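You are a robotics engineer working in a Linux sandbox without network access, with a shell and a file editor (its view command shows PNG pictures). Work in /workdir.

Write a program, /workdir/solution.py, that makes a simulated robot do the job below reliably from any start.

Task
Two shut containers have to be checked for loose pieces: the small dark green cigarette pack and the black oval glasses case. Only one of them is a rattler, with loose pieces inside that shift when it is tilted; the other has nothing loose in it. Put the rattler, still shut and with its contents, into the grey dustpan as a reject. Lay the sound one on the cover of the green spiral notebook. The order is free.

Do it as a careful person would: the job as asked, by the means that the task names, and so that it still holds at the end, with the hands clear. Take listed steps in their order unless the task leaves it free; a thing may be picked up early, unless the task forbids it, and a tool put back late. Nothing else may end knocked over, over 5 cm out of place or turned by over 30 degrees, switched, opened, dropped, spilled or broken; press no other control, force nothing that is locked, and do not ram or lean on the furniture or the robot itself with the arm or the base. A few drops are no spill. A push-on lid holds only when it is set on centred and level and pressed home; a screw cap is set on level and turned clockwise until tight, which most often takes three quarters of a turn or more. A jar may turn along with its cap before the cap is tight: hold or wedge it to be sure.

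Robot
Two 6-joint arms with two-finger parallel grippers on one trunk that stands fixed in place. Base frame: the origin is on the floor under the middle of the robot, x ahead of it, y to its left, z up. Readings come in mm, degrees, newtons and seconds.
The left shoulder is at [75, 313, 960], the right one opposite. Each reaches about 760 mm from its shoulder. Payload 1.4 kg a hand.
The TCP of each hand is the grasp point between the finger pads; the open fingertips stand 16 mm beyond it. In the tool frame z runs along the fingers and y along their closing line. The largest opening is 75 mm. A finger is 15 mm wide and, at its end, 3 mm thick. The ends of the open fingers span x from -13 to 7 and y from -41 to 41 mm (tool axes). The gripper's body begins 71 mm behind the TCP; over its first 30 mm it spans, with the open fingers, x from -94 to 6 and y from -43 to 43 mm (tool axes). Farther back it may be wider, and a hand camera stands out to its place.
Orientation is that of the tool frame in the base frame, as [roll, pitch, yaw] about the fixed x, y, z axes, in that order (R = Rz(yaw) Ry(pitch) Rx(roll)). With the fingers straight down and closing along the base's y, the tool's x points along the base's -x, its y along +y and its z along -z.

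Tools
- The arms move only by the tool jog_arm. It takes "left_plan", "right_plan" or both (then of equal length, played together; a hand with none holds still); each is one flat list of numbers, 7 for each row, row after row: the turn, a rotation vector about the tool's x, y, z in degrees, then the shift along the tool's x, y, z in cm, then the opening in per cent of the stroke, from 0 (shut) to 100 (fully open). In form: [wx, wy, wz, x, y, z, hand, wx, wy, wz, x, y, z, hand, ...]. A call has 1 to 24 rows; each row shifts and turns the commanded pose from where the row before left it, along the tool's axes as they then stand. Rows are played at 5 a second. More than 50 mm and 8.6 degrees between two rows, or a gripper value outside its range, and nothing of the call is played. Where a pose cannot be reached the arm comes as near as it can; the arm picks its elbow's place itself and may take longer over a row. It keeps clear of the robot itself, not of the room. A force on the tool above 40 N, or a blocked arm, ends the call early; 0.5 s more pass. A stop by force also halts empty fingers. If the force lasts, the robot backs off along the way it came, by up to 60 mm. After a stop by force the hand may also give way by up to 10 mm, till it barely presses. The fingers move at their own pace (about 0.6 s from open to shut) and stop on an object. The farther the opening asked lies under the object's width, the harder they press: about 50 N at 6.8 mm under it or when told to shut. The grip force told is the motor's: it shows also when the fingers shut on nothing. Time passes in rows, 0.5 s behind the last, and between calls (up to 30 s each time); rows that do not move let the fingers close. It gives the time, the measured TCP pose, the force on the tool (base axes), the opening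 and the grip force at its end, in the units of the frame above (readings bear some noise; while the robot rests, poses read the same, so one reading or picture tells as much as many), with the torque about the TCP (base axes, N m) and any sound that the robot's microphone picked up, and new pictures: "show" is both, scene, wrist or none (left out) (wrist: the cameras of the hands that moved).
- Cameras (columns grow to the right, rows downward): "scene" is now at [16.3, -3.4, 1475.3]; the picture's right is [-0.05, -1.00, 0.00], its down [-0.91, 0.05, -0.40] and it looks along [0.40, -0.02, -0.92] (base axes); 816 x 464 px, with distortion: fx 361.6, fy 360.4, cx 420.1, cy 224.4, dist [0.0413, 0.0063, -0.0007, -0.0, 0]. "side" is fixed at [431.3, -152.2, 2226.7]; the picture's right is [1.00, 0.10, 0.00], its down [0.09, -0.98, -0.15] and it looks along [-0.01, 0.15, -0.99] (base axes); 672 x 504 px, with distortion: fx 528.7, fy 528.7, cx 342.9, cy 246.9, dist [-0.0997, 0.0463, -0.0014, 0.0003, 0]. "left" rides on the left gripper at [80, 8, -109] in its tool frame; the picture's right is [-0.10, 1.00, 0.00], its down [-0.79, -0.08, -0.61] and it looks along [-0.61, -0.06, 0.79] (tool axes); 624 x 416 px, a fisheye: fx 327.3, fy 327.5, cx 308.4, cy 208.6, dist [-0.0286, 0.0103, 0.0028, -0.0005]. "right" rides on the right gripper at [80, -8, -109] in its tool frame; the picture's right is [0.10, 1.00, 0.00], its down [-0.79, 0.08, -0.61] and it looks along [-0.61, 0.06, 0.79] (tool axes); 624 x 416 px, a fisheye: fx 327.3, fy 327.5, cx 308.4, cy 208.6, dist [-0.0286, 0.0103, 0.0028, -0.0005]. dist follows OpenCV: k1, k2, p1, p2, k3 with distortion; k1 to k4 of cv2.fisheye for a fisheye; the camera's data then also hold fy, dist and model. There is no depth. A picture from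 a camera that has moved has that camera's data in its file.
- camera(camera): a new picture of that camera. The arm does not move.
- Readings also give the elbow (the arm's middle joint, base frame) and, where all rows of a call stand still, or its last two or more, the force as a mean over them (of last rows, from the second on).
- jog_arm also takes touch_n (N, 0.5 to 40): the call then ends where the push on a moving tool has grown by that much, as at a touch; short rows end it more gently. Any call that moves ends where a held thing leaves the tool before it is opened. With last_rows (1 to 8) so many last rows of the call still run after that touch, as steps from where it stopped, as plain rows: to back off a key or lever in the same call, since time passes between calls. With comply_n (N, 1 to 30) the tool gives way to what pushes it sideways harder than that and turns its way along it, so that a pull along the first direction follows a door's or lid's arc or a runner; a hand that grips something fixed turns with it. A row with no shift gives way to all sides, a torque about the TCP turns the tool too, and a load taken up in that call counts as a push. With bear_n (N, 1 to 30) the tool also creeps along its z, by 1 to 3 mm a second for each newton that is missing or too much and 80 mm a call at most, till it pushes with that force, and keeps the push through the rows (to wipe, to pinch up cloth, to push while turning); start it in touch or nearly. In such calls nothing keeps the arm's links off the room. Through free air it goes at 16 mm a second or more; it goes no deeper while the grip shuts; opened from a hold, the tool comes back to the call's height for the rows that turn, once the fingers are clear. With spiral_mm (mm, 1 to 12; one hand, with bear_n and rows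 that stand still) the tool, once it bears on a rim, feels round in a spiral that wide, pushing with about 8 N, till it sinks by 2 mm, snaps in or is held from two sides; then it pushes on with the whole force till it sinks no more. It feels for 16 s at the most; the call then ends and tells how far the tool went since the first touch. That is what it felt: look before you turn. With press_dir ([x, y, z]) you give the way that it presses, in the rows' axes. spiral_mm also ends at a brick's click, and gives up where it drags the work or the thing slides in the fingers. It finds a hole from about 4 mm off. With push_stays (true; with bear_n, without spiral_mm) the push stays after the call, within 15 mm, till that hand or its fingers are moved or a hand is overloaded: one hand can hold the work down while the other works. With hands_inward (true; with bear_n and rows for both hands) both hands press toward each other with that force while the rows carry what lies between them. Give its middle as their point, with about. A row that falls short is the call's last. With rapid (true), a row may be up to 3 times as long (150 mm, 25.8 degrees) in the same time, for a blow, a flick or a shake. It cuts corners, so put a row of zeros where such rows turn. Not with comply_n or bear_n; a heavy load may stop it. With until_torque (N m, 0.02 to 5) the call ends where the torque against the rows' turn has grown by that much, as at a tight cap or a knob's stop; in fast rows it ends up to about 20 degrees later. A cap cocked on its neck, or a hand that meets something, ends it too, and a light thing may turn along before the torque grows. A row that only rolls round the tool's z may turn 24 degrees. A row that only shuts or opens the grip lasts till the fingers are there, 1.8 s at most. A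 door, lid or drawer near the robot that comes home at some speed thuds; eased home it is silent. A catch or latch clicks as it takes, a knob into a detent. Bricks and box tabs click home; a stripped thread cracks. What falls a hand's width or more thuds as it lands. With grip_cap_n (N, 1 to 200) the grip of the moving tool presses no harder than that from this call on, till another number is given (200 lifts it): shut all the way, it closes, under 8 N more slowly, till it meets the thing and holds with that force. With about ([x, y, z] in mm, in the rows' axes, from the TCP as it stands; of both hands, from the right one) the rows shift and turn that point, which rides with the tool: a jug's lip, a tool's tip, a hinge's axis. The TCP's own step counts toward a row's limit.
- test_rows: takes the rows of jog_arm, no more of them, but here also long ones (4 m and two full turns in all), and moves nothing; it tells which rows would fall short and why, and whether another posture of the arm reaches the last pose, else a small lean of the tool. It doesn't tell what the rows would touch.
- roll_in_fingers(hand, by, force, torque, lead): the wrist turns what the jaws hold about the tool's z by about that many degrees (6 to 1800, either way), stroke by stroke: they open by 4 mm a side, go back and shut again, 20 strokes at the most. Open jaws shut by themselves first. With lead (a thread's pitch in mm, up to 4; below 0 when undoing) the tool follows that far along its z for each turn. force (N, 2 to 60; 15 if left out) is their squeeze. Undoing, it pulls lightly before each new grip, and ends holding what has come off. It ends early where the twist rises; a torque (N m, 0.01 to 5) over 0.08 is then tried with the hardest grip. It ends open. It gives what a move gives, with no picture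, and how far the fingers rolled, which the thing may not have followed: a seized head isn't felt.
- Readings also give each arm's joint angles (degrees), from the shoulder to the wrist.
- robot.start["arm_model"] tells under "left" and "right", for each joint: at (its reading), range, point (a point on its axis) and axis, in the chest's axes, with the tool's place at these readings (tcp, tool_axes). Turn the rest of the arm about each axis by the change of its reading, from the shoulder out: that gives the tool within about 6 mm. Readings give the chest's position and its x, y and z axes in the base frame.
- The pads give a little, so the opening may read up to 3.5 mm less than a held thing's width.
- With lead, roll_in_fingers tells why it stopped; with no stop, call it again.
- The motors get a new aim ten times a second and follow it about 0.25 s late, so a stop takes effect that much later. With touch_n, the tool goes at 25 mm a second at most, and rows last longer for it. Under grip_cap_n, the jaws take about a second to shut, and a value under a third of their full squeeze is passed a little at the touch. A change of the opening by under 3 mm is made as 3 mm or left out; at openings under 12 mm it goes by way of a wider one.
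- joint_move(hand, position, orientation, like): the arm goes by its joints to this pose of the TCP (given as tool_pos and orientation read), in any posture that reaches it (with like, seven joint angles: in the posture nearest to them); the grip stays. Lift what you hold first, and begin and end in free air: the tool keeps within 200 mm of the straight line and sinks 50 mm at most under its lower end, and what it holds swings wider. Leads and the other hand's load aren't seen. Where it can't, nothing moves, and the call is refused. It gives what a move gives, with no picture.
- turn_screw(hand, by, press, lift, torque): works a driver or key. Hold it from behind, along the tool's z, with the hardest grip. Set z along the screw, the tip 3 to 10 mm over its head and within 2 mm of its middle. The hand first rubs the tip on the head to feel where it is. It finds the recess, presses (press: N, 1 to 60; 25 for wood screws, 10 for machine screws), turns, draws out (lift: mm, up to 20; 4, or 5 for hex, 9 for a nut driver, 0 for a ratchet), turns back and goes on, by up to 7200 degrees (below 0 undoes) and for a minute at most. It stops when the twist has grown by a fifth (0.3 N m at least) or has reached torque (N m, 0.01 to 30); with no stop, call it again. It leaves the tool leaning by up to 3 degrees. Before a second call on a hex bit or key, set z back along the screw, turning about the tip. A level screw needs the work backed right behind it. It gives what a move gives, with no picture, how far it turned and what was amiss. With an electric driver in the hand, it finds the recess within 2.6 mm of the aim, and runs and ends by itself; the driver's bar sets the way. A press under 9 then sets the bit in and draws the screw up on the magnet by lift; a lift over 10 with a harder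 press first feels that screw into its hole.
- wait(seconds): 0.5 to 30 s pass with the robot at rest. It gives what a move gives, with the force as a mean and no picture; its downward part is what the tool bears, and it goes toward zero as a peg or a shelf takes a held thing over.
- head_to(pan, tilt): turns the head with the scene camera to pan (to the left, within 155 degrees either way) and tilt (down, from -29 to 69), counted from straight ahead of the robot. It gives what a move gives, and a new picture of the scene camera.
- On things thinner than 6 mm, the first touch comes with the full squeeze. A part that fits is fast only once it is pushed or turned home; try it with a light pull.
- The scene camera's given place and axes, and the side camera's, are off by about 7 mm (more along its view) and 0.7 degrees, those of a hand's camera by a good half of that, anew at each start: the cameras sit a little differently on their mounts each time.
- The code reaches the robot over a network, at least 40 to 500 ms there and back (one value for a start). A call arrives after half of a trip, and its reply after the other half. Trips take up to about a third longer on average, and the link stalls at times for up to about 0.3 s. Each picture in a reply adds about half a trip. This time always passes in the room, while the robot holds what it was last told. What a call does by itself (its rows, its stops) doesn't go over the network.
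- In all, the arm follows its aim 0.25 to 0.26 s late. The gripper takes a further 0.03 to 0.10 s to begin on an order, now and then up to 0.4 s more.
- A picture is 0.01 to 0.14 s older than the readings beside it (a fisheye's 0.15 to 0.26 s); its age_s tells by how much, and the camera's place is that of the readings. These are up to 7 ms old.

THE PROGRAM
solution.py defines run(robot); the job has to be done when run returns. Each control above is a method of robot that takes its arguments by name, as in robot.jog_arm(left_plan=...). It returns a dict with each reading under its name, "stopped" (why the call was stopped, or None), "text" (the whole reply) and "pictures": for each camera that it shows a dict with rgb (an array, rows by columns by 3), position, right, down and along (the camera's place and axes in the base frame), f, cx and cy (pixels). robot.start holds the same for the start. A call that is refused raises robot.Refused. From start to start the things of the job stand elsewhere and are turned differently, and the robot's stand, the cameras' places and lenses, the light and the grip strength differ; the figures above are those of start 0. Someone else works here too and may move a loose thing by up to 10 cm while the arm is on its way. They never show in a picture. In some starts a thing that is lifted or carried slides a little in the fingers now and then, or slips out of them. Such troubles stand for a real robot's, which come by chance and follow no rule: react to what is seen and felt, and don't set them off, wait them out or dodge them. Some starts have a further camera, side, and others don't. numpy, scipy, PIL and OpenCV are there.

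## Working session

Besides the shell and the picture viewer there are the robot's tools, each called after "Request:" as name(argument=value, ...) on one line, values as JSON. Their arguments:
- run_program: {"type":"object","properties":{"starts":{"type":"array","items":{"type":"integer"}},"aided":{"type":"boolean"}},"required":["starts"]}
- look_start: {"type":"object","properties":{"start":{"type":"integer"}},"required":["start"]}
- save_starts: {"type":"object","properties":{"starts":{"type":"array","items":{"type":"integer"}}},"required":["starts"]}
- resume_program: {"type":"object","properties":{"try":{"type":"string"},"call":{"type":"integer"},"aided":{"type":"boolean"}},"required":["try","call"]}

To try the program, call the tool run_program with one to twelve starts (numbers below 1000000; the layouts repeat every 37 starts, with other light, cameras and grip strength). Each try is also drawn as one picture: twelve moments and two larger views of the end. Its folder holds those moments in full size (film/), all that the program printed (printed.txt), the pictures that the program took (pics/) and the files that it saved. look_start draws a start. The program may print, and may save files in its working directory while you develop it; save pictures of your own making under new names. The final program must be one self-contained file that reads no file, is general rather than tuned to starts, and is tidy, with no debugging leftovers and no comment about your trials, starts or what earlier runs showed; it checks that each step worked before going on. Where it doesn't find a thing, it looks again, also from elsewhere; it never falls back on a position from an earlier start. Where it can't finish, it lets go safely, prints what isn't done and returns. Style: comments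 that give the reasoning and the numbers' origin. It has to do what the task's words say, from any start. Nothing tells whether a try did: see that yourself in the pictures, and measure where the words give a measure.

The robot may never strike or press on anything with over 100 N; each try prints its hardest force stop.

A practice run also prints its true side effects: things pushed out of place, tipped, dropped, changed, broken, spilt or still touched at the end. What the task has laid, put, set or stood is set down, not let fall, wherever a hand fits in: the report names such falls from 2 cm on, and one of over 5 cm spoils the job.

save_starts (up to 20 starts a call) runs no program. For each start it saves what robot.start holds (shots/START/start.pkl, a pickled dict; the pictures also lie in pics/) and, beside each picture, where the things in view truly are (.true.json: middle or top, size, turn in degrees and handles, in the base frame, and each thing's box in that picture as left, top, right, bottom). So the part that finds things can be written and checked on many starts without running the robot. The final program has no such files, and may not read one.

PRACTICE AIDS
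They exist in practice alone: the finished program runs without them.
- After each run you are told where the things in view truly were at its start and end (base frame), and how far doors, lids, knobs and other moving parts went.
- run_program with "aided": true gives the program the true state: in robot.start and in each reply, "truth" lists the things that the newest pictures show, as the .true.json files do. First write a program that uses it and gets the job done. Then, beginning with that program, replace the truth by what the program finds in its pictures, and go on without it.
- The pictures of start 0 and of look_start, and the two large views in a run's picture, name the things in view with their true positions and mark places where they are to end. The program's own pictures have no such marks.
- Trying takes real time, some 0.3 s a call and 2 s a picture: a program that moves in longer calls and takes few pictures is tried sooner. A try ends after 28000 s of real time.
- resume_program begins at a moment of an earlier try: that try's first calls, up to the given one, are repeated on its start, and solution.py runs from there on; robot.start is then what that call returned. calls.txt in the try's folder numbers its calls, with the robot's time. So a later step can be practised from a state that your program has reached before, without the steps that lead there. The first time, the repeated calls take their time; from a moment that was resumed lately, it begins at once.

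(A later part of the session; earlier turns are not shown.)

```bash
cd /workdir; cat dev/tr.sh; dev/tr.sh 032_start12 1 200 | cut -c1-220 | head -150
```

```text
#!/bin/sh
# tr.sh RUN FROM TO : trace lines
grep -v "see notebook\|see dustpan" runs/$1/trace.txt | cut -c1-${4:-140} | awk -v a=$2 -v b=$3 '$1 ~ /^[0-9]+$/ {n=$1} n>=a && n<=b'
1 l t2.0 n7 at[146 569 1004] err[-1 2 0] e88 F[-1 -4 -2] w74.9 g0   
2 r t4.8 n11 at[148 -571 1004] err[1 -4 1] e87 F[2 -5 2] w74.9 g0   
   see pack [544 335 743] -63 q0.96 s1.00 [0.0 0.0] TRUE [560 356 753] -155.0 t0
   see case [336 237 743] 74 q0.96 s1.00 [0.0 0.0] TRUE [351 252 763] -106.0 t1
== pick_up case [336 237 743] -106
4 l t9.7 n10 at[302 132 860] err[-1 -6 7] e113 F[-2 2 2] w74.9 g0 T[351 252 763] t1  
   see case [356 246 741] -106 q0.97 s1.00 [-1.1 -0.4] TRUE [351 252 763] -106.0 t1
5 l t11.5 n5 at[336 183 812] err[1 -5 5] e118 F[-1 -1 1] w74.9 g0 T[351 252 763] t1  
   see case [353 248 743] 74 q0.95 s1.00 [-1.0 -0.5] TRUE [351 252 763] -106.0 t1
6 l t12.9 n3 at[336 199 787] err[2 -4 5] e123 F[-1 1 2] w74.9 g0 T[351 252 763] t1  
   see case [352 248 744] 74 q0.93 s1.00 [-1.0 -1.1] TRUE [351 252 763] -106.0 t1
7 l t14.4 n4 at[338 211 763] err[2 -4 5] e125 F[1 -2 2] w74.9 g0 T[351 252 763] t1  
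8 l t16.1 n3 at[339 211 763] err[3 -5 4] e125 F[-1 -0 3] w66.3 g22 T[354 252 763] t1  
9 l t17.5 n4 at[333 217 850] err[-3 2 -3] e118 F[0 -2 -5] w65.9 g22 T[348 257 849] t2  
10 l t19.5 n6 at[527 133 848] err[-1 -2 1] e72 F[-6 3 -0] w65.9 g22 T[563 153 843] t1  
11 l t22.1 n10 at[526 136 932] err[-2 2 -2] e57 F[-4 -1 -2] w65.9 g21 T[529 159 897] t58  
12 l t24.7 n10 at[523 135 839] err[-4 1 -9] e74 F[9 -3 -2] w65.9 g21 T[560 159 832] t2  
13 l t27.2 n9 at[526 135 914] err[-1 1 -10] e119 F[3 -2 -2] w65.9 g20 T[558 143 941] t60  
14 l t29.6 n9 at[523 135 846] err[-5 1 -1] e75 F[-6 2 -1] w65.9 g20 T[559 155 841] t1  
15 l t31.2 n5 at[483 147 794] err[-7 3 -12] e103 F[5 -2 -2] w65.9 g21 T[521 141 786] t4  
== lower case [527 134 756] 171
16 l t32.0 n1 at[492 142 795] err[-4 1 -1] e103 F[4 -2 -1] w65.9 g21 T[531 137 790] t2  
17 l t32.8 n1 at[493 142 791] err[-3 1 4] e104 F[-1 1 2] w65.9 g21 T[532 137 787] t2  
18 l t33.6 n1 at[488 144 780] err[-4 1 2] e104 F[-6 3 1] w65.9 g21 T[528 139 776] t2  
19 l t34.4 n1 at[492 143 779] err[-2 -1 10] e104 F[-5 3 5] w65.9 g21 T[531 138 776] t2  
20 l t35.2 n1 at[500 141 778] err[6 -2 18] e104 F[-3 0 7] w65.9 g20 T[539 135 776] t3  
21 l t36.0 n1 at[499 140 779] err[6 -3 7] e104 F[-1 0 1] w65.9 g21 T[539 135 776] t3  
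  -> 4.1
22 l t37.2 n2 at[497 141 778] err[4 -2 6] e104 F[-2 1 1] w74.9 g0 T[540 134 776] t0  
23 l t39.0 n6 at[492 144 863] err[-2 1 -9] e95 F[-0 -0 -2] w74.9 g0 T[539 134 776] t0  
######## c 15 squeeze 25
== survey
24 l t42.0 n12 at[148 568 1001] err[1 -0 -2] e88 F[0 0 -1] w74.9 g0 T[539 134 776] t0  
   see pack [543 335 743] -64 q0.96 s1.00 [0.0 0.0] TRUE [560 356 753] -155.0 t0
   see case [898 -283 743] 163 q0.73 s1.00 [0.0 0.0] TRUE [539 134 776] 168.0 t0
== pick_up case [918 -273 741] 163
26 l t48.3 n17 at[531 -35 855] err[-4 -1 3] e40 F[2 -3 0] w74.9 g0 T[539 134 776] t0  
   see case [1039 -215 739] 161 q0.69 s1.00 [-0.3 -0.6] TRUE [539 134 776] 168.0 t0
!! pick_up the glasses case has been moved
TROUBLE the glasses case has been moved
== recover
== survey
27 l t52.5 n17 at[146 569 1002] err[-1 2 -1] e88 F[1 3 2] w74.9 g0 T[539 134 776] t0  
   see pack [543 335 743] -63 q0.95 s1.00 [0.0 0.0] TRUE [560 356 753] -155.0 t0
   see case [898 -283 743] 162 q0.71 s1.00 [0.0 0.0] TRUE [539 134 776] 168.0 t0
== pick_up case [919 -273 741] 162
29 l t58.8 n17 at[534 -39 855] err[-2 -6 3] e38 F[-7 5 -0] w74.9 g0 T[539 134 776] t0  
   see case [1044 -218 740] 160 q0.71 s1.00 [-0.2 -0.4] TRUE [539 134 776] 168.0 t0
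!! pick_up the glasses case has been moved
TROUBLE the glasses case has been moved
== recover
######## c 0 squeeze 25
== survey
30 l t63.0 n17 at[148 572 1004] err[1 5 0] e87 F[1 4 2] w74.9 g0 T[539 134 776] t0  
   see pack [544 335 743] -63 q0.96 s1.00 [0.0 0.0] TRUE [560 356 753] -155.0 t0
   see case [531 122 743] 169 q0.83 s1.00 [0.0 0.0] TRUE [539 134 776] 168.0 t0
== pick_up case [543 129 754] 169
32 l t68.4 n12 at[483 144 870] err[5 -4 5] e98 F[-1 -0 2] w74.9 g0 T[539 134 776] t0  
   see case [540 129 756] 169 q0.72 s1.00 [0.1 2.9] TRUE [539 134 776] 168.0 t0
33 l t70.0 n4 at[501 143 826] err[-2 -2 4] e99 F[-2 1 1] w74.9 g0 T[539 134 776] t0  
   see case [541 129 757] 170 q0.72 s1.00 [-0.1 3.0] TRUE [539 134 776] 168.0 t0
34 l t71.4 n3 at[524 138 800] err[-3 -1 3] e95 F[-8 2 2] w74.9 g0 T[540 135 776] t0  
   see case [540 129 759] 170 q0.78 s0.97 [-0.1 2.6] TRUE [540 135 776] 169.0 t0
35 l t72.9 n4 at[538 136 778] err[-3 0 3] e91 F[-4 1 3] w74.9 g0 T[540 135 776] t1  
36 l t74.8 n3 at[539 136 779] err[-2 -0 3] e90 F[-4 0 2] w68.6 g21 T[541 136 776] t1  
37 l t76.2 n4 at[533 138 858] err[-8 2 -13] e83 F[-1 0 -2] w68.6 g21 T[535 138 854] t2  
38 l t77.3 n2 at[543 144 849] err[-5 -0 1] e83 F[0 -0 -1] w68.6 g22 T[545 143 845] t0  
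39 l t80.4 n12 at[547 144 901] err[-1 -0 -1] e52 F[-8 -0 -1] w68.6 g21 T[553 149 899] t57  
40 l t83.4 n12 at[544 146 837] err[-4 2 -11] e81 F[8 -2 -1] w68.6 g21 T[547 148 833] t2  
41 l t85.6 n8 at[548 144 918] err[0 -0 -11] e125 F[2 -0 0] w68.6 g22 T[558 144 912] t60  
42 l t87.9 n8 at[544 145 847] err[-4 1 -1] e83 F[2 -1 -1] w68.6 g22 T[546 144 844] t0  
43 l t89.0 n2 at[542 149 803] err[-5 -2 -1] e89 F[3 -1 -0] w68.6 g22 T[544 148 800] t0  
== lower case [548 144 754] 171
44 l t89.7 n1 at[544 151 794] err[-8 -1 -1] e89 F[0 1 -1] w68.6 g22 T[546 151 791] t1  
45 l t90.5 n1 at[550 150 786] err[-4 -2 0] e89 F[-1 -0 -0] w68.6 g21 T[552 149 783] t1  
46 l t91.3 n1 at[549 151 780] err[-2 -2 2] e90 F[-6 1 2] w68.6 g22 T[551 150 777] t1  
47 l t92.1 n1 at[548 150 778] err[-1 -2 10] e90 F[-5 2 4] w68.6 g21 T[551 150 776] t1  
48 l t92.9 n1 at[553 149 778] err[3 -3 18] e90 F[-7 2 6] w68.6 g21 T[555 149 776] t1  
49 l t93.7 n1 at[552 150 778] err[3 -3 7] e90 F[-5 1 1] w68.6 g21 T[554 149 776] t1  
  -> 4.31
50 l t95.3 n2 at[553 149 779] err[3 -3 8] e90 F[1 -1 -0] w74.9 g0 T[554 149 776] t0  
51 l t97.1 n6 at[547 152 864] err[-3 -0 -8] e81 F[0 -1 -2] w74.9 g0 T[554 148 776] t0  
######## c 35 squeeze 25
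== survey
52 l t100.3 n13 at[146 570 1000] err[-0 3 -3] e88 F[1 4 1] w74.9 g0 T[554 148 776] t0  
   see pack [544 335 743] -63 q0.96 s1.00 [0.0 0.0] TRUE [560 356 753] -155.0 t0
   see case [546 136 743] 169 q0.95 s1.00 [0.0 0.0] TRUE [554 148 776] 169.0 t0
== pick_up case [555 143 756] 169
54 l t105.5 n11 at[449 166 872] err[5 -2 5] e109 F[-0 0 2] w74.9 g0 T[554 148 776] t0  
   see case [558 143 755] 170 q0.75 s1.00 [0.2 2.9] TRUE [554 148 776] 169.0 t0
55 l t107.1 n4 at[474 160 824] err[0 -1 4] e110 F[-0 -0 2] w74.9 g0 T[554 148 776] t0  
   see case [558 143 757] 170 q0.79 s1.00 [-0.0 2.8] TRUE [554 148 776] 169.0 t0
56 l t108.5 n3 at[493 156 800] err[-3 -2 2] e105 F[-4 2 1] w74.9 g0 T[554 148 776] t0  
   see case [556 144 760] 170 q0.83 s1.00 [-0.3 2.1] TRUE [554 148 776] 169.0 t0
57 l t110.1 n4 at[508 157 780] err[-3 -0 3] e102 F[-7 2 2] w74.9 g0 T[554 148 776] t0  
58 l t111.8 n3 at[508 157 780] err[-2 -0 3] e102 F[-3 1 1] w63.2 g20 T[554 149 776] t1  
59 l t113.2 n4 at[503 157 860] err[-7 0 -12] e94 F[0 -0 -4] w63.2 g21 T[550 150 853] t2  
60 l t115.0 n5 at[541 143 848] err[-4 -0 -0] e81 F[-5 1 -0] w63.2 g21 T[572 110 844] t1  
61 l t117.8 n11 at[544 144 940] err[-1 1 -2] e63 F[-4 3 -2] w63.6 g21 T[525 134 895] t55  
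62 l t120.7 n11 at[541 145 839] err[-4 1 -9] e80 F[9 -3 -1] w63.6 g21 T[572 112 833] t2  
63 l t123.0 n8 at[546 142 917] err[0 -1 -10] e120 F[5 -1 -4] w63.2 g21 T[560 122 951] t60  
64 l t125.2 n8 at[543 146 846] err[-2 2 -2] e80 F[-5 2 -1] w63.2 g21 T[575 115 842] t2  
65 l t126.8 n5 at[493 158 796] err[-4 2 -11] e102 F[7 -2 -3] w63.2 g21 T[540 153 789] t2  
== lower case [545 144 756] 171
66 l t127.8 n1 at[500 156 792] err[-2 2 -6] e104 F[4 -2 -2] w63.2 g21 T[546 151 787] t1  
67 l t128.6 n1 at[499 154 790] err[-0 0 1] e105 F[-5 3 2] w63.2 g21 T[547 149 786] t1  
68 l t129.4 n1 at[499 154 781] err[-1 1 1] e105 F[2 -2 1] w63.2 g21 T[546 149 776] t1  
69 l t130.2 n1 at[500 155 779] err[2 -0 8] e105 F[-3 1 5] w63.2 g21 T[547 148 776] t2  
70 l t131.1 n1 at[507 152 778] err[8 -3 16] e105 F[-5 2 7] w63.2 g21 T[554 146 776] t2  
71 l t131.8 n1 at[507 153 779] err[8 -2 6] e105 F[-1 0 1] w63.2 g21 T[554 146 776] t2  
  -> 2.69
72 l t133.0 n2 at[505 153 778] err[6 -2 5] e105 F[-2 1 1] w74.9 g0 T[554 146 776] t1  
73 l t134.8 n6 at[496 156 865] err[-3 1 -9] e98 F[-1 1 -3] w74.9 g0 T[555 146 776] t0  
######## c 25 squeeze 45
== survey
74 l t137.8 n12 at[144 568 1002] err[-3 0 -2] e88 F[3 4 0] w74.9 g0 T[555 146 776] t0  
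   see pack [543 335 743] -64 q0.95 s1.00 [0.0 0.0] TRUE [560 356 753] -155.0 t0
   see case [546 134 743] 168 q0.93 s1.00 [0.0 0.0] TRUE [555 146 776] 168.0 t0
== pick_up case [558 141 755] 168
76 l t143.0 n11 at[460 166 868] err[2 -0 4] e107 F[0 -1 2] w74.9 g0 T[555 146 776] t0  
   see case [558 141 755] 170 q0.68 s1.00 [0.3 2.9] TRUE [555 146 776] 168.0 t0
77 l t144.6 n4 at[484 160 822] err[-3 3 -0] e106 F[-4 2 1] w74.9 g0 T[555 146 776] t0  
   see case [558 139 756] 170 q0.76 s1.00 [-0.2 3.2] TRUE [555 146 776] 168.0 t0
78 l t146.0 n3 at[508 154 803] err[-1 4 3] e101 F[-5 2 2] w74.9 g0 T[555 146 776] t0  
   see case [556 139 759] 170 q0.82 s0.98 [-0.1 2.5] TRUE [555 146 776] 168.0 t0
79 l t147.5 n4 at[518 149 778] err[-2 3 2] e98 F[-4 2 1] w74.9 g0 T[555 146 776] t0  
80 l t148.9 n3 at[518 148 779] err[-1 2 2] e98 F[-4 3 1] w64.7 g40 T[556 143 776] t1  
81 l t150.4 n4 at[515 150 858] err[-4 4 -14] e90 F[7 -3 -2] w64.7 g41 T[552 144 851] t2  
82 l t152.2 n5 at[546 147 846] err[-3 3 -2] e81 F[-6 1 -2] w64.7 g41 T[570 120 843] t2  
83 l t155.1 n11 at[547 143 930] err[-1 -0 -3] e63 F[-2 2 -0] w64.7 g41 T[531 137 894] t56  
84 l t157.8 n11 at[545 145 836] err[-3 2 -12] e79 F[7 -2 -2] w64.4 g41 T[569 119 831] t3  
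85 l t160.1 n8 at[548 144 915] err[-0 0 -13] e120 F[2 -1 -3] w64.4 g40 T[559 127 941] t59  
86 l t162.3 n8 at[546 146 845] err[-2 3 -2] e80 F[-2 1 0] w64.4 g40 T[571 122 842] t2  
87 l t163.9 n5 at[508 156 794] err[-2 3 -10] e98 F[0 -1 0] w64.4 g41 T[546 151 788] t3  
== lower case [548 144 755] 171
88 l t164.8 n1 at[512 151 790] err[-1 2 -6] e100 F[4 -1 0] w64.4 g40 T[550 147 786] t0  
89 l t165.5 n1 at[511 152 786] err[-0 2 -0] e101 F[1 -0 1] w64.4 g40 T[549 148 782] t0  
90 l t166.3 n1 at[509 152 779] err[-2 2 2] e101 F[-2 3 3] w64.4 g41 T[547 148 776] t0  
91 l t167.1 n1 at[516 150 778] err[3 -0 10] e101 F[-6 3 3] w64.4 g40 T[554 146 776] t1  
92 l t167.9 n1 at[520 148 777] err[7 -2 18] e101 F[-2 1 8] w64.4 g40 T[558 145 776] t2  
93 l t168.7 n1 at[520 149 778] err[7 -1 7] e100 F[-2 1 2] w64.4 g40 T[558 145 776] t2  
  -> 3.81
94 l t169.9 n2 at[520 150 778] err[7 -0 7] e100 F[-1 2 1] w74.5 g0 T[559 144 776] t0  
95 l t171.7 n6 at[514 152 863] err[2 1 -8] e92 F[-0 0 -3] w74.5 g0 T[558 144 776] t0  
```

```bash
cd /workdir; wc -l src/*.py; cat src/a_head.py src/b_things.py; cat dev/e18.py
```

```text
   68 src/a_head.py
   77 src/b_things.py
  278 src/c_vision.py
  209 src/d_arm.py
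  199 src/e_plan.py
  153 src/f_hand.py
  202 src/g_job.py
 1186 total
"""Check two shut containers for loose pieces and sort them.

Lengths are in mm, angles in radians and places in the robot's base frame, unless a comment says
otherwise. A pose is a 4 x 4 matrix.
"""
from dataclasses import dataclass, replace

import cv2
import numpy as np
from scipy.spatial.transform import Rotation

rad = np.radians
UP = np.array([0.0, 0.0, 1.0])
DESK = 743.0        # height of the desk and of the round top beside it
CARRY = 80.0        # height at which things are carried: low, but over the dustpan's 64 mm when the arm sags


# ---------------------------------------------------------------------------------- geometry

def turn(axis, angle):
    """Rotation matrix about the x, y or z axis (0, 1 or 2)."""
    c, s = np.cos(angle), np.sin(angle)
    i, j = (axis + 1) % 3, (axis + 2) % 3
    matrix = np.eye(3)
    matrix[i, i], matrix[i, j], matrix[j, i], matrix[j, j] = c, -s, s, c
    return matrix


def pose(place, axes):
    matrix = np.eye(4)
    matrix[:3, :3], matrix[:3, 3] = axes, place
    return matrix


def apply(frame, points):
    return np.asarray(points, float) @ frame[:3, :3].T + frame[:3, 3]


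def shifted(frame, step):
    return pose(frame[:3, 3] + step, frame[:3, :3])


def wrap(angle):
    return (angle + np.pi) % (2 * np.pi) - np.pi


def bearing(vector):
    return np.arctan2(vector[1], vector[0])


def apart(a, b):
    """Distance of two places, seen from above."""
    return float(np.hypot(a[0] - b[0], a[1] - b[1]))


def rectangle(x0, x1, half_width, z):
    """Closed loop that runs anticlockwise, seen from above."""
    return np.array([[x0, -half_width, z], [x1, -half_width, z], [x1, half_width, z],
                     [x0, half_width, z], [x0, -half_width, z]], float)


def along(line, count):
    """That many evenly spaced points on a polyline."""
    run = np.r_[0, np.cumsum(np.linalg.norm(np.diff(line, axis=0), axis=1))]
    at = np.linspace(0, run[-1], count)
    return np.stack([np.interp(at, run, line[:, k]) for k in range(line.shape[1])], axis=1)


# ------------------------------------------------------------------------------------ things

# The colour of a patch, or what an edge has more of on its left side. ANY is a step either way.
DARK, GREEN, LIGHT, ANY = range(4)


@dataclass(frozen=True, eq=False)
class Kind:
    """Shape of a thing, measured in close pictures.

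    Its x runs along its length, and its origin lies under its middle.
    """
    name: str
    size: tuple
    hull: np.ndarray = None     # points of a dark convex body, whose silhouette is looked for
    lines: tuple = ()           # (polyline, DARK / GREEN / ANY) of further edges
    patches: tuple = ()         # (x from, x to, half width, colour) of plain parts of its top
    level: float = 0.0          # height at which most of its edges lie
    two_ended: bool = False     # whether its two ends look different
    glossy: bool = False        # whether its sides can mirror the desk, so that only its top shows
    span: float = 75.0          # opening of the fingers before the grip and after it
    squeeze: float = 0.0        # force of the grip, in N
    blocks: tuple = ()          # (x from, x to, y from, y to, top) of boxes that a hand must keep out of
    bed: tuple = None           # (x from, x to, half width, height) of the area on which things are laid

    def spots(self):
        """For each patch, 16 points spread over it, and its colour."""
        return [(np.array([[x, y, self.level] for x in np.linspace(x0, x1, 4) for y in np.linspace(-half, half, 4)]),
                 colour) for x0, x1, half, colour in self.patches]


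def rounded_body(length, width, height, plan, section):
    """Points on a superellipsoid; the two exponents tell how square its plan and section are."""
    def power(value, exponent):
        return np.sign(value) * np.abs(value) ** (2 / exponent)
    around, up = np.meshgrid((np.arange(64) + 0.5) * np.pi / 32, np.linspace(-1.57, 1.57, 21))
    inset = width / 2 * (1 - power(np.cos(up), section))
    end = 0.62 * width - inset
    x = np.sign(np.cos(around)) * (length / 2 - 0.62 * width) + end * power(np.cos(around), plan)
    y = (width / 2 - inset) * power(np.sin(around), plan)
    return np.stack([x, y, height / 2 * (1 + power(np.sin(up), section))], axis=-1).reshape(-1, 3)


# A carton takes only a light grip; 15 N is still some 70 times its weight.
PACK = Kind('cigarette pack', (88, 46, 21), level=21, two_ended=True, glossy=True, squeeze=15,
            blocks=((-44, 44, -23, 23, 21),),
            patches=((-6, 38, 17, GREEN), (-37, -17, 15, LIGHT)),
            hull=np.vstack([rectangle(-43.8, 43.8, 23, 0), rectangle(-43.8, 43.8, 23, 20.5)]),
            lines=((rectangle(-41.5, -13.5, 18.8, 20.5)[::-1], DARK),))         # its white label
# A stiff strap arches along one side of the case, 40 mm from its axis. A fully open finger would land
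# on it and roll the case over; at 68 mm it goes down between the two.
CASE = Kind('glasses case', (159, 61, 39), patches=((-60, 60, 20, DARK),), level=20, span=68, squeeze=25,
            hull=rounded_body(159, 61, 38.5, 2.4, 2.6), blocks=((-80, 80, -31, 31, 40),))
NOTEBOOK = Kind('notebook', (210, 152, 13), patches=((-90, 90, 60, GREEN),), level=12,
                lines=((rectangle(-105, 105, 75, 12), GREEN),),
                blocks=((-105, 105, -77, 77, 13),), bed=(-105, 105, 72, 13))
DUSTPAN = Kind('dustpan', (214, 244, 64), patches=((73, 96, 100, DARK),), level=2, two_ended=True, lines=(
    (rectangle(62, 107, 120, 2), DARK),                                                         # rubber lip
    (np.array([[97, 121, 3], [-103, 121, 50], [-103, -121, 50], [97, -121, 3]], float), ANY),   # walls' tops
    *((np.array([[50, y, 0], [-68, y, 0]], float), ANY) for y in (121, -121)),                  # side walls' feet
    *((np.array([[-125, y, 46], [-220, y, 52]], float), ANY) for y in (11, -11))),              # handle
    blocks=((-110, -100, -122, 122, 64), (-238, -100, -15, 15, 64),
            *((-110, x, y - 4, y + 4, top) for y in (121, -121) for x, top in ((-40, 55), (30, 38), (100, 20)))),
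    bed=(-100, 62, 117, 2))


@dataclass(frozen=True, eq=False)
class Thing:
    kind: Kind
    place: np.ndarray
    yaw: float

    @property
    def frame(self):
        return pose(self.place, turn(2, self.yaw))


def run(robot):
    robot=_Robot(robot)
    try:
        J=Job(robot); arm=J.arms[0]; Arm.holds=lambda a,k: 38<a.read('width')<74.6
        for c,sq in ((25,25),(15,25),(0,25),(35,25),(25,45)):
            _say('######## c',c,'squeeze',sq)
            for attempt in range(2):
              try:
                J.survey(); t,_=J.seen_by(arm,CASE); K=replace(CASE,span=75,squeeze=sq)
                yaw=t.yaw if abs(wrap(t.yaw-rad(_tr(CASE.name)['yaw'])))<1.5 else t.yaw+np.pi
                t=replace(t,kind=K,yaw=yaw); nb=J.seen_by(arm,NOTEBOOK)[0]
                y=-(42-.0046*c*c-30.3)/2; sh=c+14 if c else 3
                G=[pose(turn(2,e)@[-sh,0,20]+[0,y,0],facing(e,rad(28))) for e in (0,np.pi)]
                g=max(G,key=lambda g:arm.slack(t.frame@g))
                pick_up(arm,t,g)
                b=best_berth(arm,arm.grip,berths_on(nb,K),[])[1]
                level,*ends=tilting_poses(arm,b.place)
                arm.swing(level,show=True)
                for e in ends: arm.swing(e); arm.swing(level,show=True)
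                arm.swing(shifted(b.frame@arm.grip,30*UP)); lower(arm,b); let_go(arm); break
              except Trouble as e:
                _say('TROUBLE',e); J.recover()
    finally: _pickle.dump(_LOG, open('log.pkl', 'wb'))
```

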